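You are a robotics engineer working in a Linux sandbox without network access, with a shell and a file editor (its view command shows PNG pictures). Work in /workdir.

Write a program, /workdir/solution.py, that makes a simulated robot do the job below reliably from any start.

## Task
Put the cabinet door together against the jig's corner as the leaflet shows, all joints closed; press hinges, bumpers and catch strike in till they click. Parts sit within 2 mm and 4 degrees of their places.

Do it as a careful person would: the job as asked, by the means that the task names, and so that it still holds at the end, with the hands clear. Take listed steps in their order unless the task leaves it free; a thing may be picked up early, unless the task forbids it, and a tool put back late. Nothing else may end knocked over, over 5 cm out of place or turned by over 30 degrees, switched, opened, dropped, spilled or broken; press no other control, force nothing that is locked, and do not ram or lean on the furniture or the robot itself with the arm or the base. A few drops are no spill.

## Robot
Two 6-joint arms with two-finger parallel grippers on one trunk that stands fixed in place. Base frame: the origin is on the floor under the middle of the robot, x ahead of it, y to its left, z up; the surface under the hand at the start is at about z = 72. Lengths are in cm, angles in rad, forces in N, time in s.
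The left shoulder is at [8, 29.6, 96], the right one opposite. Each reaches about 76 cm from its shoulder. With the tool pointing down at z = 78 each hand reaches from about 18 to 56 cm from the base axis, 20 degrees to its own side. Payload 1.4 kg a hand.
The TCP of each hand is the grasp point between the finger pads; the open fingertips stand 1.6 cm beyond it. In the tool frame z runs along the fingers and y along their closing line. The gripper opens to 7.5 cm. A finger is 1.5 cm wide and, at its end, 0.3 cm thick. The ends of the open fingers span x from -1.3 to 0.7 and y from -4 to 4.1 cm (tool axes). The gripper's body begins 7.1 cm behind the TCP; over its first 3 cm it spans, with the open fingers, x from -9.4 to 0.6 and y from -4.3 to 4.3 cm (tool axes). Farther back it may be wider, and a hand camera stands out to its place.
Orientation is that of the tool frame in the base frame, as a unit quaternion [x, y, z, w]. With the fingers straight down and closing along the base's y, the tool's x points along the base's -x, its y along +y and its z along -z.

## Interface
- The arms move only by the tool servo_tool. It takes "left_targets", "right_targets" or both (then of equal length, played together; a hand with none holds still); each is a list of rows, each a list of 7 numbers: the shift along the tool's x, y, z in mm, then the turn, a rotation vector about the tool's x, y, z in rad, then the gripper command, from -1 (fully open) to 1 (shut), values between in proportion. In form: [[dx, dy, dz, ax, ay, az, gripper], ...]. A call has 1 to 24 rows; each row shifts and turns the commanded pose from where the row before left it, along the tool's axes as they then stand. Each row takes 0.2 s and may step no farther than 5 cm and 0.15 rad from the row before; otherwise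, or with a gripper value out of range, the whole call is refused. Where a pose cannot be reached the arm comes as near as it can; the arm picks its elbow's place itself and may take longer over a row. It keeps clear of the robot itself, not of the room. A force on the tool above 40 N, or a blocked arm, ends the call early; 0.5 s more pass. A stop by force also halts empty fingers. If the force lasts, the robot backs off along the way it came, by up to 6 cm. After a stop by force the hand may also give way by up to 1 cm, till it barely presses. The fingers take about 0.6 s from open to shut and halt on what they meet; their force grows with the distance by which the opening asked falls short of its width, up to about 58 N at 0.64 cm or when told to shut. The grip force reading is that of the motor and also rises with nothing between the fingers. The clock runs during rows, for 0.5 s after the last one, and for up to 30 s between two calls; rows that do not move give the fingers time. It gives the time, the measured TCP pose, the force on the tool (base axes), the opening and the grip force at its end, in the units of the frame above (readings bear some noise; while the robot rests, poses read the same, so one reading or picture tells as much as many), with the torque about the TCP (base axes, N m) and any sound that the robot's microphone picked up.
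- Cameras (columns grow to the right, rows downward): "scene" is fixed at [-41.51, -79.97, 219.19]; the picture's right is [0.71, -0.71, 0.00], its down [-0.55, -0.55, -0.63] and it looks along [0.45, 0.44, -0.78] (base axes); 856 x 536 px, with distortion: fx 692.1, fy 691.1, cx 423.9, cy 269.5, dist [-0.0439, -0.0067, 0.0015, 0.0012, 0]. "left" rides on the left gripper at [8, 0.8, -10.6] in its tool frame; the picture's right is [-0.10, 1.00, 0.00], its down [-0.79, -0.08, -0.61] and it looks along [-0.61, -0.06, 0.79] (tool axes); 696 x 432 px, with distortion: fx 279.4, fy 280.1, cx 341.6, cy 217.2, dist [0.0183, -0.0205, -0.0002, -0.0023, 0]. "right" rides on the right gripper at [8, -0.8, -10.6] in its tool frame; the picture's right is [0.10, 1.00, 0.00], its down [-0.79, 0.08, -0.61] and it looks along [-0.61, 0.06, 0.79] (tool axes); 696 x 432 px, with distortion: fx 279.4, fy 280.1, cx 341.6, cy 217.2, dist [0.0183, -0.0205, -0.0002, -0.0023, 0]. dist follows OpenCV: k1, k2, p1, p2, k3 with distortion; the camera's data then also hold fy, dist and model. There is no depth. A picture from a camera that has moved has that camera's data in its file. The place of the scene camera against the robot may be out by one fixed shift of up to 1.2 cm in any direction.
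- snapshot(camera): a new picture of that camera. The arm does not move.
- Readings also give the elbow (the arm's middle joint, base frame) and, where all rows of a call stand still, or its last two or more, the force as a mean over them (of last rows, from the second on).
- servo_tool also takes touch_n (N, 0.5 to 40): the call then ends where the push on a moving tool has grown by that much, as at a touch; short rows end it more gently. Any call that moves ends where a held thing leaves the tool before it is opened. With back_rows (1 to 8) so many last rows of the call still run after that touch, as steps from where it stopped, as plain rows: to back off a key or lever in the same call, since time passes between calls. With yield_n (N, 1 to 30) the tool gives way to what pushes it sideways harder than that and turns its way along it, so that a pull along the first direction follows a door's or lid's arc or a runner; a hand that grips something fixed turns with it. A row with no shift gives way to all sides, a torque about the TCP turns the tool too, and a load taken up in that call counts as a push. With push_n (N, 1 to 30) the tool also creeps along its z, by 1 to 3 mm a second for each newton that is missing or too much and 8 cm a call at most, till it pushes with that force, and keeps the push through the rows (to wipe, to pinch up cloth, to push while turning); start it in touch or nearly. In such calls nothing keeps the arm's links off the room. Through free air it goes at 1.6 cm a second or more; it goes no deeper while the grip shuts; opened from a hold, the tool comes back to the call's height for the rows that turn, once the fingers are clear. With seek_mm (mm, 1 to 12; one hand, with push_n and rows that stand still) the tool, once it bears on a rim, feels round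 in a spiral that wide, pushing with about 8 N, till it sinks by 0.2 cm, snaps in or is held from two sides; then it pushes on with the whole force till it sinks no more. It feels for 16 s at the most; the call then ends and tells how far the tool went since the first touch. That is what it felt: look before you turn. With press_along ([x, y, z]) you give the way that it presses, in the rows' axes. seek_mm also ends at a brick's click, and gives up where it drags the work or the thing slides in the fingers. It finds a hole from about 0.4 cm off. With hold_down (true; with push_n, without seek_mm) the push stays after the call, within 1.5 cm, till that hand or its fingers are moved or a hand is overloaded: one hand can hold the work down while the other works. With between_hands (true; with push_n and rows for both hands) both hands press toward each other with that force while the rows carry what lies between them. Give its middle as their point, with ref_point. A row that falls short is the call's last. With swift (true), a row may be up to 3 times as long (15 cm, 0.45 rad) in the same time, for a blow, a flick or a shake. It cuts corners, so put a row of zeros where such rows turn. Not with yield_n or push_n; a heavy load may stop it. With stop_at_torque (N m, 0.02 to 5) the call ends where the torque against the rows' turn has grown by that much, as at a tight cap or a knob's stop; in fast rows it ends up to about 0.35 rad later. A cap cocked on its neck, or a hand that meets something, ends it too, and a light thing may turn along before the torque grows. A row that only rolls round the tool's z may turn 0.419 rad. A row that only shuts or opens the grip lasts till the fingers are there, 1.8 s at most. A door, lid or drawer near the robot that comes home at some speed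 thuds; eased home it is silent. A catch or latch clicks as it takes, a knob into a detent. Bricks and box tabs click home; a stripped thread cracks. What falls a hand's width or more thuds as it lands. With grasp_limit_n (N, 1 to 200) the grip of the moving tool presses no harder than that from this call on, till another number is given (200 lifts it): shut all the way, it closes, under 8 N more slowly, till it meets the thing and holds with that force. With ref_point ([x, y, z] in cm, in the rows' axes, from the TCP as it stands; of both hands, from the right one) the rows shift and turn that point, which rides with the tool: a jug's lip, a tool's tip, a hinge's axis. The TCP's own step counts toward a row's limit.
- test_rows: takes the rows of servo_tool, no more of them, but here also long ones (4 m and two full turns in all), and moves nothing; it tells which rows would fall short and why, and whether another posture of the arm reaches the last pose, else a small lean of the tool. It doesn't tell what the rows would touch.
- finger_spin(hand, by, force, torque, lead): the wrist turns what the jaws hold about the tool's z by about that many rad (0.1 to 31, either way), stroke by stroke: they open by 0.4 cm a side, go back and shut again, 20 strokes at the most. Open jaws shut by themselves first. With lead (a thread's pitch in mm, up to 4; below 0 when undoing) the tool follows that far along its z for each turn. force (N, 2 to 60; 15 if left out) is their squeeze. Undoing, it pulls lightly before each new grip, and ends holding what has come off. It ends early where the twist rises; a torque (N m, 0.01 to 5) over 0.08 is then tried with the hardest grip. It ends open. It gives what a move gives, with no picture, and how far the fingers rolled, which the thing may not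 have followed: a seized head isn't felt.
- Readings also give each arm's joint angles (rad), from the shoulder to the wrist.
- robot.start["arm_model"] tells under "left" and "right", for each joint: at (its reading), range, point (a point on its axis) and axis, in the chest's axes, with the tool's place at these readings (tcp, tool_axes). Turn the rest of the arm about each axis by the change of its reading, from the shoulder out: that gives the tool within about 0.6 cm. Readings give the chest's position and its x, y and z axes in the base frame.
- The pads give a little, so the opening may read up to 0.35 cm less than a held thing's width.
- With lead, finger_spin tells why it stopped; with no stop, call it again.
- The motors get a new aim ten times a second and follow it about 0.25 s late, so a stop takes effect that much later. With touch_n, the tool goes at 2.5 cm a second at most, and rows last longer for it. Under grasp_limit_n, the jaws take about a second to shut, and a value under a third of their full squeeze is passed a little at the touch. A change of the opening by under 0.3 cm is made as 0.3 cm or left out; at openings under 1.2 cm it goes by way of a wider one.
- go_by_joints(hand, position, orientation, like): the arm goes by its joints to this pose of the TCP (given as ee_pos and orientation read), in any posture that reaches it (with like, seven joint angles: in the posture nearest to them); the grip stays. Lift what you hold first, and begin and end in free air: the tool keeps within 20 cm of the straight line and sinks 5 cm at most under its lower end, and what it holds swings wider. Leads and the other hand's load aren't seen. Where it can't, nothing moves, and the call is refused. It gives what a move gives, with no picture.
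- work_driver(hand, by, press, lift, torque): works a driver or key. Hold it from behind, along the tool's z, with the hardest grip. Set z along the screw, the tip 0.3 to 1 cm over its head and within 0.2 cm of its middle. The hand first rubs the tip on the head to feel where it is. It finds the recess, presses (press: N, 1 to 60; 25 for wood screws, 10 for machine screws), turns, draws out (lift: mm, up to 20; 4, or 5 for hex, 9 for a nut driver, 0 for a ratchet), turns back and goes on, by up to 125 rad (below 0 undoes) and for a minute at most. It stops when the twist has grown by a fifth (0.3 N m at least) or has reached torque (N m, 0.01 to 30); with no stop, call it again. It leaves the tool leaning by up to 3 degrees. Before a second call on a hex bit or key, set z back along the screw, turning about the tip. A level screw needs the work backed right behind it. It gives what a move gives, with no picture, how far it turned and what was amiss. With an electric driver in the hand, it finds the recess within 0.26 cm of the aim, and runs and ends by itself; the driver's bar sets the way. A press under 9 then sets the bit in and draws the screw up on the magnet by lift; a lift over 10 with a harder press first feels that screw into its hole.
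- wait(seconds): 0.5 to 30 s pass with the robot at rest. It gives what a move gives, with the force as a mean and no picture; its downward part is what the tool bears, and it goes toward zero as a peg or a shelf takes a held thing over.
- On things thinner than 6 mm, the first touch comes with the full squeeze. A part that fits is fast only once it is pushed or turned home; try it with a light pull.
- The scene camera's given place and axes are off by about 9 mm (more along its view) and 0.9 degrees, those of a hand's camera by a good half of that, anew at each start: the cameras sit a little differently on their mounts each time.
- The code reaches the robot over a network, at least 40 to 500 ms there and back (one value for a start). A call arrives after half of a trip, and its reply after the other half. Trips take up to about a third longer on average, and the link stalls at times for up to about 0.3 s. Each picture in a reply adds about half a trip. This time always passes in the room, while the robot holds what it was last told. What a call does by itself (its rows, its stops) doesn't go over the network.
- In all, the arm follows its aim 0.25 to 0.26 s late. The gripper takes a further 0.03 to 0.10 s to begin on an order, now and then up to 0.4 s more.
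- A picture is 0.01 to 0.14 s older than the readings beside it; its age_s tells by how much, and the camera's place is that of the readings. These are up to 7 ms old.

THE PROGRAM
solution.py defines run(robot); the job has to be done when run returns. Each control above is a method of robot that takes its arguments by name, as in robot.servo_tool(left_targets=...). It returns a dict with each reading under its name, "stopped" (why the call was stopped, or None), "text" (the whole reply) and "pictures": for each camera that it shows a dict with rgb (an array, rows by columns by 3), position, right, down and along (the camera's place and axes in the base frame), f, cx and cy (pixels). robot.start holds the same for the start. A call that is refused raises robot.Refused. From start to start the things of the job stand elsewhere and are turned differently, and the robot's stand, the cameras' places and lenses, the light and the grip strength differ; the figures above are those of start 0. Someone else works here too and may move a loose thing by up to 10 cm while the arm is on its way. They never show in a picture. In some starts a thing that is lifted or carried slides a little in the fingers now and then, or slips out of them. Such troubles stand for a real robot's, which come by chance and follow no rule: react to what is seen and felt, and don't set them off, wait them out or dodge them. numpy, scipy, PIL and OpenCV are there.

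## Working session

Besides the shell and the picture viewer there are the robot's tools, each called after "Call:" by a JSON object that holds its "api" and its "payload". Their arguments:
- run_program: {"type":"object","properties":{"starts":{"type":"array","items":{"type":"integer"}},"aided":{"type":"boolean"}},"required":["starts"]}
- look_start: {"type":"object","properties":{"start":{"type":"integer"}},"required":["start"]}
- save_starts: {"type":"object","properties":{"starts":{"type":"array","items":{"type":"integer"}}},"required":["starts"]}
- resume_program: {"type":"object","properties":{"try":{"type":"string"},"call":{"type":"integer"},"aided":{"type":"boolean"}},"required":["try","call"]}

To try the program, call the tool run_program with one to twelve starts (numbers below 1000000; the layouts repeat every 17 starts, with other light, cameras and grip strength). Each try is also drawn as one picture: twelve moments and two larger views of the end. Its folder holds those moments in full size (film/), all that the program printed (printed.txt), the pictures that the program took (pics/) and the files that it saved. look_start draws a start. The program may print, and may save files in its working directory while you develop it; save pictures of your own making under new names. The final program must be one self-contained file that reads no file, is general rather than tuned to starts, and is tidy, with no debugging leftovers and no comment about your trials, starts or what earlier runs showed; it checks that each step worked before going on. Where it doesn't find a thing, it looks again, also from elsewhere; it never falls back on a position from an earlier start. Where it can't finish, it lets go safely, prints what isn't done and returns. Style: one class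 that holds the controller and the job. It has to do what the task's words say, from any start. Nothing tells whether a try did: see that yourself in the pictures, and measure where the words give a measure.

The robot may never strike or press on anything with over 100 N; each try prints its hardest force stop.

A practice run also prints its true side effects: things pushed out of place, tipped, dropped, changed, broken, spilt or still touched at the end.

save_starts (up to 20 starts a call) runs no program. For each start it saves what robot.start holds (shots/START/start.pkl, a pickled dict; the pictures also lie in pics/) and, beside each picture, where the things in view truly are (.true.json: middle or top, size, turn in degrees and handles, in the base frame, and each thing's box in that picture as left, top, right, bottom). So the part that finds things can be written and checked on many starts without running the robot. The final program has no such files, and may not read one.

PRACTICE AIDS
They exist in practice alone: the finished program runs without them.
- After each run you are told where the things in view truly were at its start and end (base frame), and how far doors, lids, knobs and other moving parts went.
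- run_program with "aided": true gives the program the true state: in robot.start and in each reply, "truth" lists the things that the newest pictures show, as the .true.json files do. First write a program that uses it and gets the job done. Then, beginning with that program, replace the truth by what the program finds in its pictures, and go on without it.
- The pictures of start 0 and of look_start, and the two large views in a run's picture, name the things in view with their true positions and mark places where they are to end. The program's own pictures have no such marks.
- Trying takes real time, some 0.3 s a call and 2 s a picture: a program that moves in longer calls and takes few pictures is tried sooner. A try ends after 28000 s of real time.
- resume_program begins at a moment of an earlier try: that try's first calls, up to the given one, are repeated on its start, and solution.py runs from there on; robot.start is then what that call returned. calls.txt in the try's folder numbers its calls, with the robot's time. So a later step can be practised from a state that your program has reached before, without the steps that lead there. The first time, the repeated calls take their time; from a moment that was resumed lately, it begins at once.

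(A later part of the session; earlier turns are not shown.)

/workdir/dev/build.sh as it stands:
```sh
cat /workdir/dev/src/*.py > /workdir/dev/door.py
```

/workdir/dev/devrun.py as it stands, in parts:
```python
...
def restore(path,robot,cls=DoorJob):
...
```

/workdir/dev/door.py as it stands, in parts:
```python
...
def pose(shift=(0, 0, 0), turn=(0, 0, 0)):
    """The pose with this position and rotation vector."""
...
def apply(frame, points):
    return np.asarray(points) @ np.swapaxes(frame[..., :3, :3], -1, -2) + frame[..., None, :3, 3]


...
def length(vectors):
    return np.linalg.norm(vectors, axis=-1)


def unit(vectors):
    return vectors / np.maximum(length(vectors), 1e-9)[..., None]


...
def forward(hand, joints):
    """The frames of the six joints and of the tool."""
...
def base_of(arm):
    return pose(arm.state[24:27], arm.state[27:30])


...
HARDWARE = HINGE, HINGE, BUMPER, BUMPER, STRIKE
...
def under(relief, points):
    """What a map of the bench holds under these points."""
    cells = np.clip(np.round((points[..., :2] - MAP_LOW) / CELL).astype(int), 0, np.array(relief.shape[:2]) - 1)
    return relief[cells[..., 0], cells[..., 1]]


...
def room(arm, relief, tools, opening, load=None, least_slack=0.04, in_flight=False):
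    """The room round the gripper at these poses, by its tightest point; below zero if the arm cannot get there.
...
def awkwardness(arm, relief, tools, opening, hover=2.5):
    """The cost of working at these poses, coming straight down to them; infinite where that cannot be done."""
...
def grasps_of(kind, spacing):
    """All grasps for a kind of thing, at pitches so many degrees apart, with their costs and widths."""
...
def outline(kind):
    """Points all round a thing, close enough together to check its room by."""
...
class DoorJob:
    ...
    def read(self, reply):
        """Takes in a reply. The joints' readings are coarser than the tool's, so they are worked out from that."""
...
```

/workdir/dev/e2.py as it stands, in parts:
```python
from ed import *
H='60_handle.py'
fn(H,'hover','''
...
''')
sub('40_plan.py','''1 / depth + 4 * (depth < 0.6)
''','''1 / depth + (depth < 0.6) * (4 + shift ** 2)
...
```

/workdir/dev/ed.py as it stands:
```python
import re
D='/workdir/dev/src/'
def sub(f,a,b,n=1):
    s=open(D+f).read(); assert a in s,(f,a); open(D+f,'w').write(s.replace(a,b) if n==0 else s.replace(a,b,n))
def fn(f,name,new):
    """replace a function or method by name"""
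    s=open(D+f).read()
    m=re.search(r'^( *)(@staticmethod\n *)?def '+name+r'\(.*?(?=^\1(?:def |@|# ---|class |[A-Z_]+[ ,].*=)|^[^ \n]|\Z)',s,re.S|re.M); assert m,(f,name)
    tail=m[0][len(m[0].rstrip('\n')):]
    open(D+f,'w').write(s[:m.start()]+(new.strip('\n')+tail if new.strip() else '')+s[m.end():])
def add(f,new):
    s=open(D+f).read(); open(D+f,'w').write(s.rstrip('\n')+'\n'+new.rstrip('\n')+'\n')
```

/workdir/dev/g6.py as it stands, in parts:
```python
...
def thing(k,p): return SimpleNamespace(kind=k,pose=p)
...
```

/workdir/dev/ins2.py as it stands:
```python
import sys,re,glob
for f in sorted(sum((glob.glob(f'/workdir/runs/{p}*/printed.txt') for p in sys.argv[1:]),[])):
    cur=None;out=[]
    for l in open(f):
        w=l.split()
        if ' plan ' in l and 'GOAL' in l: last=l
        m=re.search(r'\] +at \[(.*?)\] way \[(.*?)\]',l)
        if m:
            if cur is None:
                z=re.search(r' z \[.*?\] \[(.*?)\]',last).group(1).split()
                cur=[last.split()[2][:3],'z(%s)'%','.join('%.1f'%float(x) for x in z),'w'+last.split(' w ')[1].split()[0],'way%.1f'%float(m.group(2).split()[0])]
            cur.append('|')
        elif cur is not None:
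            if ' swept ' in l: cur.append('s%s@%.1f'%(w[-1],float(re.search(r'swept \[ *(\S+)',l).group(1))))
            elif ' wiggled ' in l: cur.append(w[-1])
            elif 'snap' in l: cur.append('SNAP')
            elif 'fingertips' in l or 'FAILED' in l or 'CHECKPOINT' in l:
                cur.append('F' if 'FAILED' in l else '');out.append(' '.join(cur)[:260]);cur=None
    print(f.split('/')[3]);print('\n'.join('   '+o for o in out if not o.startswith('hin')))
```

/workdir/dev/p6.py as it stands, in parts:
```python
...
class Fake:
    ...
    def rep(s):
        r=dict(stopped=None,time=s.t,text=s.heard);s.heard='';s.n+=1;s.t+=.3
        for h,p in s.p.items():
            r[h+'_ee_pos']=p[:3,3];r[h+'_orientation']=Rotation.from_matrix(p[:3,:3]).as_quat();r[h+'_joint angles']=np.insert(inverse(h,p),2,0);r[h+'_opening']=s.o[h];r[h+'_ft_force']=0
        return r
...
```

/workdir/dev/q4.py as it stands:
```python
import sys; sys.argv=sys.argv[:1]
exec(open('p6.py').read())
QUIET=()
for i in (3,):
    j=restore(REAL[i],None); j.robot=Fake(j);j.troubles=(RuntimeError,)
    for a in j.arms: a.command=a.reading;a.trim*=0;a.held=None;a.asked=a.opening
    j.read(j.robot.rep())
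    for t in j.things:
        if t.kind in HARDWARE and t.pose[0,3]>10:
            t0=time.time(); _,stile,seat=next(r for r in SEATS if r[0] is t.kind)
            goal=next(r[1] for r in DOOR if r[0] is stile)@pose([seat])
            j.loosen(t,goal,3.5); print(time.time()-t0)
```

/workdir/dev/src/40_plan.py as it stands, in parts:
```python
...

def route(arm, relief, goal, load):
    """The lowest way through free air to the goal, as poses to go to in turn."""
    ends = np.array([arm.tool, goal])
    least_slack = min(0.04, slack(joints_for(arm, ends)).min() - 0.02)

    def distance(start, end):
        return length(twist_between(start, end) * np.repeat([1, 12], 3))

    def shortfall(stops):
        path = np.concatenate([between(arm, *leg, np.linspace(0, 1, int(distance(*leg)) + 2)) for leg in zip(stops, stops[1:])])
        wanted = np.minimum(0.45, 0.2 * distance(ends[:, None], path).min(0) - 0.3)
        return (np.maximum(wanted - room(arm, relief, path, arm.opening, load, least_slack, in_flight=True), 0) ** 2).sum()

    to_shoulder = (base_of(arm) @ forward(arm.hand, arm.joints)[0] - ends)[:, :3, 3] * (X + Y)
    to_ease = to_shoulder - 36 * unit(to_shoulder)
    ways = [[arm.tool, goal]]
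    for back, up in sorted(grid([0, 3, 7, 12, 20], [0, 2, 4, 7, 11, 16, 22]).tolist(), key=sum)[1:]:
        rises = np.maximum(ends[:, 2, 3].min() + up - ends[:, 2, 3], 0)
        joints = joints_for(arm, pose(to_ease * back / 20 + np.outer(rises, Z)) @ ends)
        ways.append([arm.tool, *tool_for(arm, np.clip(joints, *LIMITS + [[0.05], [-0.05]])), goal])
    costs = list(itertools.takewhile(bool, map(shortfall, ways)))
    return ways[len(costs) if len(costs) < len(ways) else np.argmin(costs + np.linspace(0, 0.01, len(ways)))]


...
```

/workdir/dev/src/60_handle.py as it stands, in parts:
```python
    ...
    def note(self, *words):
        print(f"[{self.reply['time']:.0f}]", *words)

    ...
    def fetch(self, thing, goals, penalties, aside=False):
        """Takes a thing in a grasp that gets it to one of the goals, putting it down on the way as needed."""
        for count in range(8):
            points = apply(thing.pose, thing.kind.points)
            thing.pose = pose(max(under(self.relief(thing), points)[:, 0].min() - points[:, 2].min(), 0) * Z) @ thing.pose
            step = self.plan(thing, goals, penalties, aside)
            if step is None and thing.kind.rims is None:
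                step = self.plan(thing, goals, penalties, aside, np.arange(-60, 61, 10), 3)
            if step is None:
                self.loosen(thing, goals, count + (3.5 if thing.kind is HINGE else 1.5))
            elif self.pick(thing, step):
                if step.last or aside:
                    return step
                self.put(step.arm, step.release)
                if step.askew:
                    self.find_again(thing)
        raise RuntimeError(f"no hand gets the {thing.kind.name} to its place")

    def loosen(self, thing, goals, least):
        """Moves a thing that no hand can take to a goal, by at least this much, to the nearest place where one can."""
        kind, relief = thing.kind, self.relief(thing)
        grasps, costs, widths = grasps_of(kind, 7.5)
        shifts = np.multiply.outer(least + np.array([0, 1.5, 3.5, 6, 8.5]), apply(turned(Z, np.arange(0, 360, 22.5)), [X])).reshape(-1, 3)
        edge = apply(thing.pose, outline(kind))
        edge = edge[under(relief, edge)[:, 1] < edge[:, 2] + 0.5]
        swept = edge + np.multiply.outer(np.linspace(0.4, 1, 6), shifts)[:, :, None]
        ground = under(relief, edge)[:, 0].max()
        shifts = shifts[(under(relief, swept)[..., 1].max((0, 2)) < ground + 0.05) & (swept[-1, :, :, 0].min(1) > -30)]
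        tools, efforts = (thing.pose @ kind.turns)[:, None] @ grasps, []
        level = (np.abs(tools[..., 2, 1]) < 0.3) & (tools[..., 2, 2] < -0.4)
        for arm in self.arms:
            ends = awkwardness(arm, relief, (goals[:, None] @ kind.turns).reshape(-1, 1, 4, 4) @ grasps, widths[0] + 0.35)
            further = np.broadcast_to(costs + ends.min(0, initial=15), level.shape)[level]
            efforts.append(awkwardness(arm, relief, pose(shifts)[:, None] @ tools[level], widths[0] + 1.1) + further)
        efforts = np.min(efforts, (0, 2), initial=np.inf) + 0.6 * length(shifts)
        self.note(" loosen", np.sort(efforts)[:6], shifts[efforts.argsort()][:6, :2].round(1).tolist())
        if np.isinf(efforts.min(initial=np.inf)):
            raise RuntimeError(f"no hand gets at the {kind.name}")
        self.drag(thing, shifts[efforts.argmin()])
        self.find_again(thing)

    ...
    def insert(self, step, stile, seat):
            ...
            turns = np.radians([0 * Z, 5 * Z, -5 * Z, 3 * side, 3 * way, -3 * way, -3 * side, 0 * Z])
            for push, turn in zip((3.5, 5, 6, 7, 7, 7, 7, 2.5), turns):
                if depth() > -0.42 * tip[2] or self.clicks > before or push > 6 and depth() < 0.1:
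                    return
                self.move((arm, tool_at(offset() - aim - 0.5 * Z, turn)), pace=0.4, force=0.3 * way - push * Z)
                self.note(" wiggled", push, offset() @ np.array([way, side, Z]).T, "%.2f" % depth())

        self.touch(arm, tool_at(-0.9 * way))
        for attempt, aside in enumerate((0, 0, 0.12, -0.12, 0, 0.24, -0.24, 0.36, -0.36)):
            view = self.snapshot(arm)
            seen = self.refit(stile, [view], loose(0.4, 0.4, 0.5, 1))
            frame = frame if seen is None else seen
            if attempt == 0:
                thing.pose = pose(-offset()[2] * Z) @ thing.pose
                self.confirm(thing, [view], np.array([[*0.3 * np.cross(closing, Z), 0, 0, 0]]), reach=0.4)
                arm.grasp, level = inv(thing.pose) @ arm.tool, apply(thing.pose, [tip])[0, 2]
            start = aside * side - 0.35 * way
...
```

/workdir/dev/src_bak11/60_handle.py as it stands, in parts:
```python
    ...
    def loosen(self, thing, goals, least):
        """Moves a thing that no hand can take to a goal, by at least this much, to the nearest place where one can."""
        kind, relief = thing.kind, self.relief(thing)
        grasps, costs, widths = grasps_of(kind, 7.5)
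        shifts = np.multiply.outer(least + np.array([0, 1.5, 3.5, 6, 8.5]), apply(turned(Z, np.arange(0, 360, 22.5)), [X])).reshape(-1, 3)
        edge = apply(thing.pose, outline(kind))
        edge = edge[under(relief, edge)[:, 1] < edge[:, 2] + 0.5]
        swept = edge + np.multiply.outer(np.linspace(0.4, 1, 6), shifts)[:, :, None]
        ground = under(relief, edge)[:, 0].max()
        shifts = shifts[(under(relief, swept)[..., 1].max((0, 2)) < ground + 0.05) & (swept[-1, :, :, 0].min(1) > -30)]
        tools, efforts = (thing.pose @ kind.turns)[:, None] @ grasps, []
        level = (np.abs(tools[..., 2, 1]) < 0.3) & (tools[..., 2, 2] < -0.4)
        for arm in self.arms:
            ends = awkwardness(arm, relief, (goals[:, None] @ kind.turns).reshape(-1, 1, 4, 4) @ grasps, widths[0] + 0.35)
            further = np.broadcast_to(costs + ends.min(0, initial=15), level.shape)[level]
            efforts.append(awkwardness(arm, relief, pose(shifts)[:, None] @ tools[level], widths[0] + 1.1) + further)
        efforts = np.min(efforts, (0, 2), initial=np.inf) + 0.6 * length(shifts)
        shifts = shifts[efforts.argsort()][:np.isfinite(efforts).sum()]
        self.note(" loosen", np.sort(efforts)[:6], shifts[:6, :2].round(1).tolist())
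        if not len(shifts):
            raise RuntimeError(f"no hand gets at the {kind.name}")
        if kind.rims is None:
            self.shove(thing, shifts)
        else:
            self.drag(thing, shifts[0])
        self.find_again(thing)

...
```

```bash
cd /workdir/dev; cat > q5.py <<'E'
import sys; sys.argv=sys.argv[:1]
exec(open('p6.py').read())
QUIET=()
for f in sorted(glob.glob('/workdir/runs/04*_start*/ck_cal.pkl')):
    n=int(f.split('start')[1].split('/')[0])
    if n%17!=3: continue
    j=restore(f,None); j.robot=Fake(j);j.troubles=(RuntimeError,)
    for a in j.arms: a.command=a.reading;a.trim*=0;a.held=None;a.asked=a.opening
    j.read(j.robot.rep())
    print(f,j.wall)
    for t in j.things:
        if t.kind in HARDWARE and t.pose[0,3]>10:
            print(t.kind.name,t.pose[:3].round(2).tolist(), apply(t.pose,t.kind.points)[:,2].min())
            relief=j.relief(t); kind=t.kind
            pts=apply(t.pose,outline(kind))
            print('clutter near',under(relief,pts).max(0))
            grasps,costs,widths=grasps_of(kind,7.5)
            tools=(t.pose@kind.turns)[:,None]@grasps
            level = (np.abs(tools[..., 2, 1]) < 0.3) & (tools[..., 2, 2] < -0.4)
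            print(level.sum(), np.abs(tools[...,2,1]).min())
            for d in (0,3.5,5,7,10):
                r=room(j.right,relief,pose([-d,0,0])@tools[level],widths[0]+1.1); print(d,r.max(),(r>-1).sum(), awkwardness(j.right,relief,pose([-d,0,0])@tools[level],widths[0]+1.1).min())
E
python3 q5.py
```

```text
/workdir/runs/040_start54/ck_cal.pkl 20.5
hinge [[-0.14, -0.73, -0.67, 15.92], [-0.15, 0.68, -0.71, -54.44], [0.98, -0.0, -0.21, 1.41]] -0.48022585363693837
clutter near [-0.6 -0.6 -0.6 -0.6 -0.6 -0.6]
518 0.0037505027692810358
0 -1.0 0 inf
3.5 0.25 32 2.3777447827540983
5 0.5 45 1.6242270465243838
7 0.5 32 1.2361997899778085
10 0.25 31 2.1530462688662273
catch strike [[1.0, -0.08, 0.0, 12.48], [0.08, 1.0, 0.0, -42.05], [0.0, 0.0, 1.0, 0.27]] -0.5258759833140565
clutter near [-0.6 -0.6 -0.6 -0.6 -0.6 -0.6]
3672 0.0
0 0.23010805249214172 63 3.3786991181840067
3.5 0.5 114 1.379760598763971
5 -0.7177314758300781 9 inf
7 -1.0 0 inf
10 0.5 348 1.1221442641870727
/workdir/runs/042_start88/ck_cal.pkl 20.75
hinge [[-0.15, -0.75, -0.65, 15.86], [-0.21, 0.66, -0.72, -54.53], [0.97, 0.03, -0.25, 1.64]] -0.30815706913394036
clutter near [-0.6 -0.6 -0.6 -0.6 -0.6 -0.6]
506 0.026603441892781902
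0 -0.3202527165412903 4 inf
3.5 0.5 37 2.2484395867273212
5 0.5 49 1.4008965717255129
7 0.5 40 1.2201708959877815
10 0.5 48 1.1497274293106845
catch strike [[1.0, -0.03, 0.0, 12.55], [0.03, 1.0, 0.0, -42.12], [0.0, 0.0, 1.0, 0.27]] -0.5262700217257232
clutter near [-0.6 -0.6 -0.6 -0.6 -0.6 -0.6]
3672 0.0
0 0.25 59 3.307526564192078
3.5 0.5 120 1.4011682965342054
5 -0.27226829528808594 11 inf
7 -1.0 0 inf
10 0.5 346 1.1243220510919976
/workdir/runs/043_start105/ck_cal.pkl 20.5
hinge [[-0.15, -0.74, -0.65, 16.24], [-0.19, 0.67, -0.72, -54.51], [0.97, 0.01, -0.24, 1.01]] -0.8951872726817864
clutter near [-0.6 -0.6 -0.6 -0.6 -0.6 60. ]
506 0.01192887526036106
0 -1.0 0 inf
3.5 0.16130661964416504 21 3.48438501023171
5 0.5 31 1.8353445783518532
7 0.5 25 1.248754437085014
10 0.25 21 2.1528156119576862
catch strike [[1.0, -0.01, 0.0, 12.58], [0.01, 1.0, 0.0, -42.04], [0.0, 0.0, 1.0, 0.14]] -0.6588760467846692
clutter near [-0.6 -0.6 -0.6 -0.6 -0.6 -0.6]
3672 0.0
0 0.16444897651672363 55 4.417099470378446
3.5 0.5 117 1.3712977578405345
5 -0.2243231236934662 6 inf
7 -1.0 0 inf
10 0.5 364 1.1238140788557982
/workdir/runs/043_start122/ck_cal.pkl 20.25
hinge [[-0.07, -0.78, -0.62, 15.88], [-0.33, 0.6, -0.73, -54.44], [0.94, 0.15, -0.3, 1.44]] -0.8585479973776435
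clutter near [-0.6 -0.6 -0.6 -0.6 -0.6 60. ]
204 0.15467256591553386
0 -1.0 0 inf
3.5 -1.0 0 inf
5 -1.0 0 inf
7 -1.0 0 inf
10 -1.0 0 inf
catch strike [[1.0, -0.04, 0.0, 12.41], [0.04, 1.0, 0.0, -42.16], [0.0, 0.0, 1.0, 0.27]] -0.5305251211629778
clutter near [-0.6 -0.6 -0.6 -0.6 -0.6 -0.6]
3672 0.0
0 0.24492958188056946 63 3.165734912217587
3.5 0.5 120 1.3542426680539765
5 -0.4441871643066406 7 inf
7 -1.0 0 inf
10 0.5 344 1.121494376642256
```

```bash
cd /workdir; grep -n "###" -A400 runs/043_start104/printed.txt | cut -c1-230 | grep -v "^\S*\s*$" | head -70; head -5 runs/043_start104/calls.txt
```

```text
44:### bumper 67.0 [ 17.23 -39.28  -0.15] [-0.2  -0.98  0.  ]
45-[236]  loosen [25.21 25.76 26.14 31.48 32.64   inf] [[-6.9, -2.9], [-7.1, -7.1], [-7.5, 0.0], [-0.0, -7.5], [-0.0, -10.0], [1.5, 0.0]]
46-[236]  fingertips 1 [ 0.69  0.4  -0.6 ] 33.2
47-[251]   fit bumper 0.69 0.52 [-0.11  0.31  0.    0.    0.    0.  ] [ 17.12 -38.97   0.1 ]
48-[259]  touched 0.04287427547720801 0.7980326 [-0.03  1.44  0.78 -0.02  1.1   1.22]
49-[268]  dragged [-6.93 -2.87  0.  ] [-7.57 -2.88 -1.47 -0.01  0.03  0.  ]
50-[285] again bumper 0.0 [  9.19 -41.92   0.11]
51-[285] find bumper 0.73 [ 15.69 -39.65  -0.07] [ 0.28 -0.96  0.  ]
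52-[285] find bumper 0.16 [ 21.31 -36.26   0.14] [ 0.67 -0.74  0.  ]
53-[285] find bumper 0.05 [  0.82 -40.38   0.37] [0. 0. 1.]
54-[285] find bumper 0.01 [ -0.31 -37.74   0.03] [ 0.71 -0.71  0.  ]
55-[285] plan bumper r 48.5 = 15.6+6.0+1.1+25.8 stage [-19.  -55.4   0.1] 0.0 z [ 0.63  0.31 -0.71] [-0. -0. -1.] cam -0.7 0.0 w 2.0 0.9 SKEW 10
56-[309]   fit bumper 0.67 0.45 [ 0.   -0.06  0.    0.   -0.    0.07] [ 15.69 -39.71   0.1 ]
57-[328]  ground -0.06360598835661979
58-[330]   fit bumper 0.71 0.47 [ 0.21  0.11 -0.1  -0.    0.    0.1 ] [ 15.89 -39.6   -0.06]
59-[353] FAILED RuntimeError("the fingers don't get round the bumper")
60-[371] again bumper 0.79 [ 15.52 -39.65  -0.18]
61-[371] plan bumper r 51.5 = 18.5+6.0+1.1+25.8 stage [-19.  -55.4   0.1] 0.0 z [ 0.63  0.33 -0.71] [-0. -0. -1.] cam -0.7 0.0 w 2.0 0.9 SKEW 10
62-[399]   fit bumper 0.6 0.36 [ 0.03 -0.09  0.    0.   -0.   -0.04] [ 15.55 -39.74   0.1 ]
63-[418]  ground 0.02977481104249413
64-[420]   fit bumper 0.69 0.4 [ 0.15  0.12 -0.12  0.    0.    0.13] [ 15.69 -39.62   0.01]
65-[439]  closed 2.0 [ 0.08  0.01  0.12  0.   -0.   -0.  ]
66-[443]   fit bumper 0.85 0.41 [-0.02  0.01 -0.07  0.   -0.    0.  ] [ 15.56 -39.54   3.55]
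67-[443]  in hand True 2.0 [1.45 0.   0.12]
68-[453]   fit bumper 0.58 0.52 [ 0.01 -0.    0.   -0.   -0.    0.  ] [-18.99 -55.34   2.89]
69-[453]  in hand True 2.0 [1.45 0.01 0.12]
70-[461]  put 0.19 [-0.19  0.04  0.19  0.    0.    0.  ]
71:###> bumper 30.8 [-19.16 -55.4    0.1 ] [-0.5  -0.87  0.  ]
72:### catch strike 55.4 [ -2.52 -16.26   0.88] [0. 0. 1.]
73:###> catch strike 55.4 [ -2.52 -16.26   0.88] [0. 0. 1.]
74:### hinge 49.0 [  0.54 -39.32   1.46] [-0.44 -0.86 -0.25]
75:###> hinge 49.0 [  0.54 -39.32   1.46] [-0.44 -0.86 -0.25]
76-   hinge stile [-13.66  16.71   0.35] z [0. 0. 1.] yaw -179
77-   catch stile [-13.21   8.78   0.35] z [0. 0. 1.] yaw 179
78-   rail [-21.38  26.35   0.35] z [0. 0. 1.] yaw 93
79-   rail [ 8.45 23.09  0.35] z [0. 0. 1.] yaw 55
80-   plank [-15.42 -50.54   0.79] z [ 0.02 -0.    1.  ] yaw -180
81-   plank [-17.84 -35.7    0.77] z [ 0.02 -0.01  1.  ] yaw -174
82-   plank [-18.41 -43.59   0.8 ] z [ 0.01 -0.01  1.  ] yaw 178
83-   block [  5.78 -44.44   0.15] z [0. 0. 1.] yaw 89
84-   hinge [ -9.81 -58.67   1.  ] z [-0.95 -0.18 -0.25] yaw 101
85-   hinge [ -0.65 -41.64   0.78] z [-0.44 -0.86 -0.25] yaw 153
86-   bumper [ -6.82 -27.33   0.69] z [0.58 0.81 0.  ] yaw -36
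87-   catch strike [ -2.52 -16.26   0.98] z [0. 0. 1.] yaw 99
88-   bumper [-19.21 -55.49   0.1 ] z [-0.5  -0.87  0.  ] yaw 150
1 4.2 s servo_tool
2 5.7 s servo_tool
3 7.1 s wait
4 7.5 s snapshot
5 9.0 s wait
```

```bash
cd /workdir/dev; cat src/25_fit.py src/30_find.py | cut -c1-200
```

```text
# ---------------------------------------------------------------- fitting a part's edges to pictures

def silhouette(view, pieces, local):
    """Points and directions, in the part's frame, along the outline of its convex pieces at this pose."""
    flats = [pixels(view, apply(local, piece)) for piece in pieces]
    hulls = [cv2.convexHull(flat, clockwise=True, returnPoints=False)[:, 0] for flat in flats]
    rows = []
    for i, (piece, flat, hull) in enumerate(zip(pieces, flats, hulls)):
        ring = np.append(hull, hull[0])
        travelled = np.r_[0, np.cumsum(length(np.diff(flat[ring], axis=0)))]
        marks = np.arange(1, travelled[-1], max(3, travelled[-1] / 60))
        side = np.searchsorted(travelled, marks) - 1
        direction = np.diff(piece[ring], axis=0)[side]
        points = piece[ring[side]] + direction * ((marks - travelled[side]) / np.diff(travelled)[side])[:, None]
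        spots, outside = pixels(view, apply(local, points)), np.ones(len(points), bool)
        for j, other in enumerate(hulls):
            if j != i:
                corners = flats[j][other]
                inward = unit(np.roll(corners, -1, 0) - corners)[:, ::-1] * [1, -1]
                outside &= ((spots[:, None] - corners) * inward).sum(2).min(1) < -1
        rows.append(np.stack([points, unit(direction)], 1)[outside])
    return np.concatenate(rows)


def edge_matches(view, kind, frame, reach):
    """Looks across each visible edge of the model, this many cm either way, for steps in the picture's tones.

    Returns the edges, their pixels and outward normals, and for each its steps' offsets and strengths.
    """
    local = inv(view.pose) @ frame
    edges = silhouette(view, kind.pieces, local) if kind.rims is None else kind.rims
    edges = edges[project(view, apply(frame, edges[:, 0]))[1]]
    spots = pixels(view, apply(local, edges[:, 0]))
    along = unit(pixels(view, apply(local, edges[:, 0] + 0.05 * edges[:, 1])) - spots)
    normals = along[:, ::-1] * [-1, 1]
    span = np.clip(reach * view.lens[0, 0] / length(local[:3, 3]), 3, 24)
    offsets = np.arange(-round(span) - 1, round(span) + 1.1, 0.5)
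    lines = spots[:, None] + normals[:, None] * offsets[:, None]
    profile = np.mean([sample(view.tones, lines + along[:, None] * k) for k in (-1.2, 0, 1.2)], 0, np.float32)
    steps = (profile[:, :-3] - profile[:, 3:]) / 1.5
    # The lens blurs in linear light, so an edge lies nearer to its bright side than the steepest step does.
    light = profile[:, :-3, 0] + profile[:, 3:, 0]
    steps[..., 0] *= 1.1 * light / (ndimage.maximum_filter1d(light, 11) + 1)
    slope = np.maximum(steps @ TINTS[kind.colour], 0.4 * length(steps))
    before, peak, after = slope[:, :-2], slope[:, 1:-1], slope[:, 2:]
    strength = peak ** 3 / (peak ** 3 + 8 ** 3) * (peak >= before) * (peak > after)
    strength *= sample(view.clear, lines[:, 2:-3], cv2.INTER_NEAREST)
    if kind.rims is not None:
        strength[:, 1:] *= np.cumprod(1 - 0.6 * strength, 1)[:, :-1]
    found = offsets[2:-3] + 0.25 + 0.25 * np.clip((after - before) / (2 * peak - before - after + 1e-6), -1, 1)
    return edges, spots, normals, found, strength


def edge_equations(view, frame, matches, blur):
    """Normal equations for the twist that takes the frame's edges to their matches, and which are there already."""
    edges, spots, normals, found, strength = matches
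    points = apply(frame, edges[:, 0])
    local = apply(inv(view.pose), points)
    scale = view.lens[0, 0] / length(local)[:, None]
    gaps = found - ((pixels(view, local) - spots) * normals).sum(1, keepdims=True)
    likely = strength * np.exp(-0.5 * (gaps / np.maximum(blur * scale, 0.8)) ** 2)
    weight = likely.sum(1) / (likely.sum(1) + 0.1) / (1 + (0.06 * scale[:, 0]) ** 2)
    error = (likely * gaps).sum(1) / (likely.sum(1) + 1e-9)
    across = np.column_stack([normals, -(normals * local[:, :2]).sum(1) / local[:, 2]]) @ view.pose[:3, :3].T
    rows = np.column_stack([across, np.cross(points - frame[:3, 3], across)]) * view.lens[0, 0] / local[:, 2:]
    hits = np.minimum(2 * (strength * (np.abs(gaps) < np.maximum(1.2, 0.07 * scale))).sum(1), 1)
    return rows.T * weight @ rows, rows.T @ (weight * error), hits


def stages(reach):
    """How far edges are looked for, and how widely their matches are then weighed, from coarse to fine."""
    return (reach, np.array([0.6, 0.4, 0.25]) * reach), (reach / 2, np.array([0.15, 0.08, 0.05]) * reach), (0.15, [0.02] * 2)


def fit_edges(kind, guess, views, freedom, reach=0.6):
    """The pose near the guess at which the model's edges lie on the pictures', and the share of them that do.

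    The rows of freedom are the twists by which the guess may be off. A board's long sides fit even where it has slid
    along them, so the share is no more than its ends and holes allow.
    """
    state = np.zeros(len(freedom))
    for span, blurs in stages(reach):
        matches = [edge_matches(view, kind, nudged(guess, state @ freedom), span) for view in views]
        for blur in blurs:
            frame = nudged(guess, state @ freedom)
            normal, drive, hits = zip(*(edge_equations(view, frame, *pair, blur) for view, *pair in zip(views, matches)))
            normal = freedom @ sum(normal) @ freedom.T + np.eye(len(state))
            state = state + np.linalg.solve(normal, freedom @ sum(drive) - state)
    hits, edges = np.concatenate(hits), np.concatenate([match[0] for match in matches])
    ends = hits[np.abs(edges[:, 1] @ kind.lengthwise) < 0.7]
    return nudged(guess, state @ freedom), min(hits.sum() / (len(hits) + 5), 0.2 + (ends.sum() + 1) / (len(ends) + 1))


def best_fit(kind, guesses, views, freedom, reach):
    return max((fit_edges(kind, guess, views, freedom, reach) for guess in guesses), key=lambda fit: fit[1])


def consensus(kind, guess, views, freedom):
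    """The mean of the fits to each view alone, and their least share; that is 0 if they differ by more than the views' errors."""
    frames, shares = zip(*(fit_edges(kind, guess, [view], freedom) for view in views))
    twists = twist_between(guess, np.array(frames))
    return nudged(guess, twists.mean(0)), min(shares) * (length(np.ptp(twists, axis=0) * np.repeat([1, 8], 3)) < 0.45)


def loose(shift, height, tilt, yaw):
    """How far a pose may be off: level shift and height in cm, tilt and yaw in degrees."""
    return np.diag([shift, shift, height, *np.radians([tilt, tilt, yaw])])


def registration(views, prior, information, things):
    """The calibration state that also puts the edges of things (kind, pose, freedom) where the views show them."""
    ends = np.cumsum([len(prior)] + [len(freedom) for _, _, freedom in things])
    information = linalg.block_diag(information, np.eye(ends[-1] - ends[0]))
    state = prior = np.r_[prior, np.zeros(ends[-1] - ends[0])]
    columns = np.eye(len(state))
    for span, blurs in stages(0.5):
        matches = {}
        for blur in blurs:
            cameras, slopes = modelled_cameras(views, state[:ends[0]])
            normal, drive = information.copy(), information @ (prior - state)
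            for (i, view), (j, (kind, guess, freedom)) in itertools.product(enumerate(views), enumerate(things)):
                own = freedom.T @ columns[ends[j]:ends[j + 1]]
                view.pose, frame = cameras[i], nudged(guess, own @ state)
                if (i, j) not in matches:
                    matches[i, j] = edge_matches(view, kind, frame, span)
                square, pull, _ = edge_equations(view, frame, matches[i, j], blur)
                rows = own - carried(view.pose[:3, 3], frame[:3, 3]) @ slopes[6 * i:6 * i + 6] @ columns[:ends[0]]
                normal += rows.T @ square @ rows
                drive += rows.T @ pull
            state = state + np.linalg.solve(normal, drive)
    return state[:ends[0]]
# ---------------------------------------------------------------- finding parts

CELL, MAP_LOW, MAP_HIGH = 0.125, np.array([-40, -90]), np.array([30, 50])


def under(relief, points):
    """What a map of the bench holds under these points."""
    cells = np.clip(np.round((points[..., :2] - MAP_LOW) / CELL).astype(int), 0, np.array(relief.shape[:2]) - 1)
    return relief[cells[..., 0], cells[..., 1]]


def overhead(views, colour, points):
    """The likeness to a material at these points, as a mean over the views; the nearer ones count more."""
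    total, weights = np.zeros((2, *points.shape[:-1]), np.float32)
    for view in views:
        spots, seen = project(view, points)
        weight = 1 / ((points[seen] - np.float32(view.pose[:3, 3])) ** 2).sum(1)
        total[seen] += weight * likeness(sample(view.tones, spots[seen]), colour)
        weights[seen] += weight
    return total / (weights + 1e-5)


def footprint(image, low, cell, pieces, value=1):
    """Fills in the plan of convex pieces on a map that begins at low."""
    for piece in pieces:
        outline = cv2.convexHull(np.round((piece[:, 1::-1] - low[::-1]) / cell * 16).astype(np.int32))
        cv2.fillConvexPoly(image, outline, value, shift=4)
    return image


def placed(kind, frame):
    return [apply(frame, piece) for piece in kind.pieces]


def standing_out(likely, plan):
    """For each place of the plan on the map, how much likelier its inside is than a band round it."""
    band = cv2.dilate(plan, np.ones((3, 3)), iterations=4) - plan
    return cv2.matchTemplate(likely, plan / plan.sum() - band / band.sum(), cv2.TM_CCORR)


def lying(kind, count):
    """The ways that a part can lie with its middle over the origin, at so many headings."""
    frames = []
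    for rest in kind.rests:
        upright_and_round = len(kind.turns) > 2 and abs(rest[2, 2]) > 0.9
        centred = pose(-apply(rest, [kind.middle])[0] * (X + Y)) @ rest
        frames += list(turned(Z, np.linspace(0, 360, 1 if upright_and_round else count, False)) @ centred)
    return np.array(frames)


def proposals(kind, views, low, high, ground, count):
    """Rough poses on the ground, the best first, at which the kind's plan stands out from its surroundings."""
    radius = length(kind.points - kind.middle).max()
    cell = np.clip(radius / 25, 0.15, 0.3)
    size = int(radius / cell) + 8
    points = plane(low - size * cell, high + size * cell, cell, 0)
    points[..., 2] = under(ground, points)
    height = 2 * kind.half[2] if kind.rims is not None else min(np.ptp(kind.points[:, 0]) / 2, 1.3)
    likely = overhead(views, kind.colour, points + np.float32(height * Z))
    likely[points[..., 2] > 3.5] = 0
    points = points[size:-size, size:-size]
    frames = lying(kind, int(8 * radius) + 4)
    best, which = np.full(points.shape[:2], -1.0), np.zeros(points.shape[:2], int)
    for index, frame in enumerate(frames):
        pieces = placed(kind, frame)[:1 if kind.rims is not None else None]
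        plan = footprint(np.zeros((2 * size + 1,) * 2, np.float32), np.full(2, -size * cell), cell, pieces)
        score = standing_out(likely, plan)
        which[score > best] = index
        best = np.maximum(best, score)
    found = []
    for _ in range(count):
        at = np.unravel_index(best.argmax(), best.shape)
        found.append(pose(points[at]) @ frames[which[at]])
        best[length(points - points[at]) < max(2, np.ptp(kind.points[:, :2], axis=0).min())] = -1
    return found


def best_views(views, kind, frame, count=4):
    """The views that show the most of a part, and the largest."""
    def worth(view):
        return project(view, apply(frame, kind.points))[1].mean() ** 2 / length(view.pose[:3, 3] - frame[:3, 3])

    return sorted(views, key=worth, reverse=True)[:count]


def in_front(piece):
    """The part of a convex piece, given in a camera's frame, that lies before the camera."""
    near, far = piece[piece[:, 2] <= 2, None], piece[piece[:, 2] > 2]
    return np.concatenate([far, *near + (far - near) * (2 - near[..., 2:]) / (far - near)[..., 2:]])


def masked(view, pieces):
    """The view with these convex pieces left out of what it shows clearly."""
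    back = inv(view.pose)
    local = [in_front(piece) for piece in (apply(back, piece) for piece in pieces) if piece[:, 2].max() > 2]
    return SimpleNamespace(**{**vars(view), "clear": paint(view.clear.copy(), view, local, 0, margin=2)})


def zoomed(view, spot, cell, size):
    """The part of a view round a spot, so many pixels either way, at about so many cm a pixel."""
    scale = length(view.pose[:3, 3] - spot) / view.lens[0, 0] / cell
    corner = size - scale * pixels(view, apply(inv(view.pose), [spot]))[0]
    warp = np.array([[scale, 0, corner[0]], [0, scale, corner[1]], [0, 0, 1]])
    tones, clear = (cv2.warpAffine(image, warp[:2], (2 * size + 1,) * 2) for image in (view.tones, view.clear))
    return SimpleNamespace(pose=view.pose, lens=warp @ view.lens, distortion=view.distortion, tones=tones, clear=clear)


def overlaps(kind, frames, shifts, views):
    """For each pose and each shift of it, from 0 to 1: how nearly the outline covers a patch of its material and no more."""
    spot = apply(frames[0], [kind.middle])[0]
    cell = max(0.09, length(kind.points - kind.middle).max() / 22)
    size, spare = 40, int(1.5 * length(shifts).max() / cell) + 2
    total, weights = np.zeros((2, len(frames), len(shifts)))
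    for view in views:
        patch = zoomed(view, spot, cell, size + spare)
        clear = patch.clear.astype(np.float32)
        likely = likeness(patch.tones, kind.colour) * clear
        at = pixels(patch, apply(inv(view.pose), spot + shifts)) - size
        for i, frame in enumerate(frames):
            inside = paint(np.zeros_like(clear), patch, placed(kind, inv(view.pose) @ frame), 1)[spare:-spare, spare:-spare]
            band = cv2.dilate(inside, np.ones((3, 3)), iterations=5) - inside
            hit, stray, seen = (cv2.matchTemplate(image, part, cv2.TM_CCORR) / (inside.sum() + 1)
                                for image, part in ((likely, inside), (likely, band), (clear, inside)))
            ratio = hit / (stray + 0.8 * seen + 0.2)
            total[i] += sample(seen * (ratio + cv2.dilate(ratio, np.ones((3, 3)))) / 2, at)
            weights[i] += sample(seen, at)
    return np.maximum(total, 0) / np.maximum(weights, 0.5)


def likely_poses(kind, views, guess, reach):
    """The few poses near a guess in which a piece of hardware best matches the pictures, however it lies."""
    middle = apply(guess, [kind.middle])[0]
    spot = np.r_[middle[:2], apply(guess, kind.points)[:, 2].min()]
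    frames, steps = pose(spot) @ lying(kind, 30 if kind is HINGE else 16), np.linspace(-reach, reach, 25)
    shifts = grid(steps, steps, [0])
    scores = overlaps(kind, frames, shifts, best_views(views, kind, guess, 3))
    return [pose(shifts[scores[i].argmax()]) @ frames[i] for i in np.argsort(-scores.max(1))[:4]]


def marks_seen(kind, frame, views):
    """From -1 to 1, how much darker a board's marks look than their mirror images across its long axis."""
    if not len(kind.marks):
        return 0
    spots, contrasts = apply(frame, [kind.marks, kind.marks * (2 * (kind.lengthwise + Z) - 1)]), [0]
    for view in views:
        pixel, seen = project(view, spots)
        dark, light = sample(view.tones, pixel)[..., 0] + 1.0
        contrasts += list(((light - dark) / (light + dark))[seen.all(0)])
    return np.mean(np.clip(4 * np.array(contrasts), -1, 1))


def find_jig(views):
    """The jig's pose in the frame of the views, by its dark plate."""
    best, middle = (-1, None), pose([13.25, 15.25, 0])
    for level in (71.8, 72.6, 73.4):
        points = plane([5, -45], [80, 60], 0.3, level)
        likely = np.pad(overhead(views, PLATE, points), 80)
        for frame in turned(Z, np.arange(-30, 31, 2)) @ middle:
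            plan, low = np.zeros((161, 161), np.float32), np.full(2, -24)
            footprint(plan, low, 0.3, [apply(frame, box((-26.5, 0), (-30.5, 0), (0, 0)))])
            score = standing_out(likely, footprint(plan, low, 0.3, apply(frame, STRIPS), 0))
            if score.max() > best[0]:
                best = score.max(), pose(points.reshape(-1, 3)[score.argmax()]) @ frame
    return best_fit(JIG, pose(grid(*[[-0.4, 0.4]] * 3)) @ best[1], views, loose(1, 0.6, 0, 2), 0.8)


def find_wall(views):
    """The x at which the bench ends."""
    points = plane([5, -62], [40, 30], 0.25, BENCH)
    return points[(np.percentile(overhead(views, TABLE, points), 85, axis=1) > 0.5).sum(), 0, 0]


def wall_pieces(wall):
    return [grid([wall], [y, y + 10], [BENCH, 10, 30]) for y in range(-120, 70, 10)]


def clutter(views, things, wall):
    """A height map of whatever dark or metal stands on the bench: what no two pictures see past."""
    points = plane(MAP_LOW, MAP_HIGH, 2 * CELL, BENCH)
    inside = (points[..., 0] > -28) & (points[..., 0] < wall - 0.8) & (points[..., 1] < 30)
    white = [piece for thing in things if thing.kind.colour == WHITE for piece in placed(thing.kind, thing.pose)]
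    verdicts = []
    for view in views:
        solid = np.maximum(likeness(view.tones, METAL), likeness(view.tones, RUBBER)) > 0.4
        verdicts.append(np.where(solid, masked(view, white + wall_pieces(wall)).clear, 2 * view.clear))
    heights = np.full(inside.shape, BENCH, np.float32)
    for level in np.arange(0.2, 12, 0.5):
        column = np.float32(points[inside] * [1, 1, 0] + level * Z)
        votes = np.array([sample(verdict, project(view, column)[0], cv2.INTER_NEAREST) * project(view, column)[1]
                          for view, verdict in zip(views, verdicts)])
        solid, free = (votes == 1).sum(0), (votes == 2).sum(0)
        inside[inside] = (solid >= 2) & (free < np.maximum(2, solid / 3))
        heights[inside] = level + 0.5
    # Low specks, and blobs that lie mostly on known things, are screws, glare or those things themselves.
    known = footprint(np.zeros(inside.shape, np.uint8), MAP_LOW, 2 * CELL,
                      [piece for thing in things for piece in placed(thing.kind, thing.pose)])
    blobs, count = ndimage.label(ndimage.binary_dilation(heights > BENCH, iterations=2))
    labels = np.arange(count + 1)
    false = (ndimage.mean(cv2.dilate(known, np.ones((13, 13))), blobs, labels) > 0.5) | (ndimage.maximum(heights, blobs, labels) < 2)
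    heights[false[blobs] | ndimage.binary_dilation(known, iterations=3)] = BENCH
    # What is tall near the wall leans on it, as the leaflets do.
    heights[np.logical_or.accumulate((heights > 12) & (points[..., 0] > wall - 17))] = 30
    heights[points[..., 0] > wall] = 60
    return heights.repeat(2, 0).repeat(2, 1)


def tilted(frame):
    return frame[2, 2] < np.cos(0.04)


def resting(kind, frame, ground):
    """The pose in which a level board, let down from above this pose, comes to lie on what a height map shows."""
    spots = grid(*(np.linspace(0.2 - half, half - 0.2, int(5 * half)) for half in kind.half[:2]), [1])
    slope_x, slope_y, level = optimize.linprog(Z, -spots, -under(ground, apply(frame, spots)), bounds=(None, None)).x
    return pose((level + kind.half[2] - frame[2, 3]) * Z) @ frame @ pose(turn=np.arctan([slope_y, -slope_x, 0]))


def freedom_of(kind, frame):
    """How a part's pose may differ from the way that it was taken to lie."""
    if kind.rims is None:
        return loose(0.6, 0.3, 5, 10) if kind is HINGE else loose(0.5, 0.1, 0, 15)
    return loose(0.6, 0.4, 8, 3) if kind is PLANK or tilted(frame) else loose(0.6, 0, 0, 4)


def viewing_distance(kind):
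    return 18 + length(kind.points).max() / 2


def fitted(kind, guess, views, plain, freedom, reach):
    """The pose fitted from a guess, its score (about 1 for the real thing, below 0.5 for none) and the share of its edges seen.

    The plain views are the same ones without what looks like the part's material but is something else.
    """
    count = 3 if kind.rims is None else 6
    frame, share = fit_edges(kind, guess, best_views(views, kind, guess, count), freedom, reach)
    if kind.rims is not None:
        return frame, share, share
    cover = overlaps(kind, [frame], np.zeros((1, 3)), best_views(plain, kind, guess, count)).item()
    return frame, 1.45 * share ** 0.3 * cover ** 1.5, share


def judged(kind, guess, views, plain):
    """As fitted, but it also counts whether a board's marks are there and whether hardware lies as it mostly does."""
    frame, score, _ = fitted(kind, guess, views, plain, freedom_of(kind, guess), 0.5 if kind.rims is None else 0.8)
    if len(kind.marks):
        score *= 0.55 + 0.55 * marks_seen(kind, frame, best_views(views, kind, frame, 6))
    elif kind in (BUMPER, STRIKE) and abs(frame[2, 2] - kind.rests[0, 2, 2]) > 0.5:
        score *= 0.86
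    return frame, score * (1.15 if kind is BUMPER else 1)


def exposed(thing, relief):
    """The thing's kind without those rims that lie against or under something else, and those pieces that are in a hole."""
    kind = SimpleNamespace(**vars(thing.kind))
    if kind.rims is not None:
        points = apply(thing.pose, kind.rims[:, 0])
        kind.rims = kind.rims[points[:, 2] > under(relief, points)[:, 2] + 0.1]
    elif thing.home:
        kind.pieces = [piece for piece in kind.pieces if piece[:, 2].max() > 0]
    return kind
```

```bash
cd /workdir/dev; python3 - <<'E'
from ed import *
f='60_handle.py'
sub(f,'''        efforts = np.min(efforts, (0, 2), initial=np.inf) + 0.6 * length(shifts)
        self.note(" loosen", np.sort(efforts)[:6], shifts[efforts.argsort()][:6, :2].round(1).tolist())
        if np.isinf(efforts.min(initial=np.inf)):
            raise RuntimeError(f"no hand gets at the {kind.name}")
''','''        if not len(shifts):
            raise RuntimeError(f"no hand gets at the {kind.name}")
        unease = np.min([length(to_ease(arm, thing.pose[:3, 3] + shifts)) for arm in self.arms], 0)
        efforts = np.minimum(np.min(efforts, (0, 2), initial=np.inf), 50 + unease / 2) + 0.6 * length(shifts)
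        self.note(" loosen", np.sort(efforts)[:6], shifts[efforts.argsort()][:6, :2].round(1).tolist())
''')
sub(f,'self.loosen(thing, goals, count + (','self.loosen(thing, goals, count % 3 + (')
f='40_plan.py'
sub(f,'''    to_shoulder = (base_of(arm) @ forward(arm.hand, arm.joints)[0] - ends)[:, :3, 3] * (X + Y)
    to_ease = to_shoulder - 36 * unit(to_shoulder)
''','')
sub(f,'pose(to_ease * back / 20','pose(to_ease(arm, ends[:, :3, 3]) * back / 20')
sub(f,'''def route(''','''def to_ease(arm, points):
    """The level shifts that bring points to the distance from the shoulder at which the arm works best."""
    to_shoulder = ((base_of(arm) @ forward(arm.hand, arm.joints)[0])[:3, 3] - points) * (X + Y)
    return to_shoulder - 36 * unit(to_shoulder)


def route(''')
f='60_handle.py'
sub(f,'(0, 0, 0.12, -0.12, 0, 0.24, -0.24, 0.36, -0.36)','(0, 0, 0.15, -0.15, 0.3, 0, -0.3, 0.45, -0.45)')
E
sh build.sh; time python3 q4.py 2>&1 | tail -20; python3 ins2.py 042 | head -70
```

```text
  [0]  loosen [67.133 67.212 67.286 67.333 67.401 67.491] [[-3.5, 0.0], [-3.2, 1.3], [-5.0, 0.0], [-3.2, -1.3], [-4.6, 1.9], [-7.0, 0.0]]
   DRAG [-3.5  0.   0. ]
  [0]  fingertips 1 [ 0.73  0.01 -0.68] 27.8
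  [11]  touched 0 3.3474092 [-0.034  1.362  0.801  0.061  1.533 -1.886]
  [16]  dragged [-3.5  0.   0. ] [-5.104  0.033 -3.08   0.01   0.081 -0.006]
2.9354617595672607
  [31]  loosen [4.819 4.841 5.018 5.382 5.66  5.676] [[-3.5, 0.0], [-3.2, -1.3], [-3.2, 1.3], [-2.5, -2.5], [-1.3, -3.2], [-3.5, -3.5]]
   DRAG [-3.5  0.   0. ]
  [31]  fingertips 1 [ 0.64  0.36 -0.68] 25.8
  [41]  touched 0 1.2694749 [ 0.08   1.24   1.035 -0.006  1.25  -1.439]
  [46]  dragged [-3.5  0.   0. ] [-5.249 -0.162 -2.78  -0.001  0.081 -0.007]
4.754212856292725
042_start100
   cat z(-0.1,0.2,-1.0) w1.8 way0.3 | s0.69@0.2 
   bum z(-0.6,-0.6,-0.6) w1.4 way0.7 | s0.34@0.2 0.37 0.63 
   bum z(0.0,0.7,-0.7) w1.4 way0.3 | s0.26@0.2 0.28 0.23 0.17 0.23 0.07 s0.31@0.2 0.25 0.22 0.19 0.22 0.05 s0.31@0.2 0.22 0.23 0.19 0.23 0.06 | s0.26@0.1 0.24 0.23 0.18 0.22 0.06 s0.28@0.1 0.25 0.22 0.17 0.23 0.15 0.17 0.17 | s-0.04@0.7 | s-0.02@0.8 | s0.27@0.2 0
   bum z(0.0,0.7,-0.7) w1.4 way0.3 | s0.31@0.1 0.26 0.27 0.22 0.26 0.21 0.24 0.23 | s0.31@0.0 0.27 0.27 0.22 0.29 0.23 0.24 0.23 | s-0.07@0.6 | s0.33@0.1 0.30 0.26 0.25 0.26 0.22 0.23 0.23 | s0.32@0.0 0.31 0.27 0.24 0.29 0.23 0.22 0.24 | s-0.07@0.7 | s-0.04@0.8 |
   bum z(0.0,0.7,-0.7) w1.4 way0.3 | s0.17@0.1 0.14 0.13 0.09 s0.24@0.1 0.16 0.13 0.09 s0.24@0.2 0.18 0.14 0.10 | s0.16@-0.0 0.14 0.16 0.09 s0.21@0.0 0.15 0.15 0.10 s0.23@0.0 0.14 0.14 0.08 | s-0.01@0.9 | s-0.01@0.8 | s0.00@0.2 s0.05@0.3 0.16 0.13 0.08 s0.22@0.2 
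042_start101
   cat z(-0.1,-0.1,-1.0) w1.8 way0.9 | s0.10@0.1 s0.12@0.1 0.67 
   bum z(-0.2,-0.7,-0.7) w1.4 way0.3 | s0.54@0.2 
   bum z(-0.2,0.8,-0.6) w1.4 way0.3 | s0.02@0.7 | s0.01@0.8 | s0.00@0.8 | s0.02@0.7 | s0.03@0.6 | s0.52@0.5 
042_start85
   cat z(-0.2,0.1,-1.0) w1.8 way1.0 | s0.11@0.1 s0.15@0.1 0.56 
   bum z(-0.4,-0.6,-0.7) w1.4 way0.5 | s0.55@0.3 
   bum z(-0.4,0.7,-0.6) w1.4 way0.3 | s-0.02@0.9 | s-0.02@0.8 | s-0.05@1.0 | s-0.04@0.9 | s-0.01@0.8 | s-0.01@0.8 | s-0.00@0.9 | s-0.00@0.9 | s0.00@0.9 F
   bum z(-0.4,0.7,-0.6) w1.4 way0.3 | s0.01@0.5 | s0.03@0.7 | s0.01@1.0 | s0.00@0.7 | s0.44@0.4 
042_start86
   cat z(0.2,0.7,-0.7) w1.8 way0.3 | s0.11@0.2 s0.14@0.2 0.65 
   bum z(-0.2,-0.8,-0.6) w1.4 way0.3 | s-0.05@0.2 s0.42@0.5 
   bum z(0.0,0.8,-0.6) w1.4 way0.3 | s-0.04@0.9 | s0.01@0.8 | s-0.04@0.7 | s-0.03@0.8 | s0.42@0.6 
042_start88

042_start89
   cat z(-0.1,0.1,-1.0) w1.8 way1.0 | s-0.03@-0.3 s0.33@0.1 0.34 
   bum z(-0.2,-0.8,-0.6) w1.4 way0.3 | s-0.01@-0.1 s0.00@0.2 -0.00 -0.04 -0.05 s-0.11@0.4 0.66 F
   bum z(-0.2,-0.7,-0.7) w1.4 way0.3 | s0.46@0.0 
   bum z(-0.0,0.8,-0.6) w1.4 way0.3 | s0.04@0.6 | s0.03@0.6 | s0.50@0.4 
042_start90
   cat z(-0.1,0.1,-1.0) w1.8 way1.0 | s0.70@0.1 
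   bum z(-0.2,-0.7,-0.7) w1.4 way0.3 | s0.39@0.2 
   bum z(-0.2,0.8,-0.6) w1.4 way0.3 | s-0.02@0.9 | s-0.02@0.7 | s0.44@0.5 
042_start91

042_start99
   cat z(-0.1,0.1,-1.0) w1.8 way1.0 | s0.62@0.1 
   bum z(-0.2,-0.7,-0.7) w1.4 way0.3 | s-0.05@0.1 s-0.04@0.5 | s0.38@0.2 
   bum z(-0.2,0.8,-0.6) w1.4 way0.3 | s0.00@0.7 | s0.60@-0.1 
real	0m9.270s
user	0m8.583s
sys	0m0.676s
```

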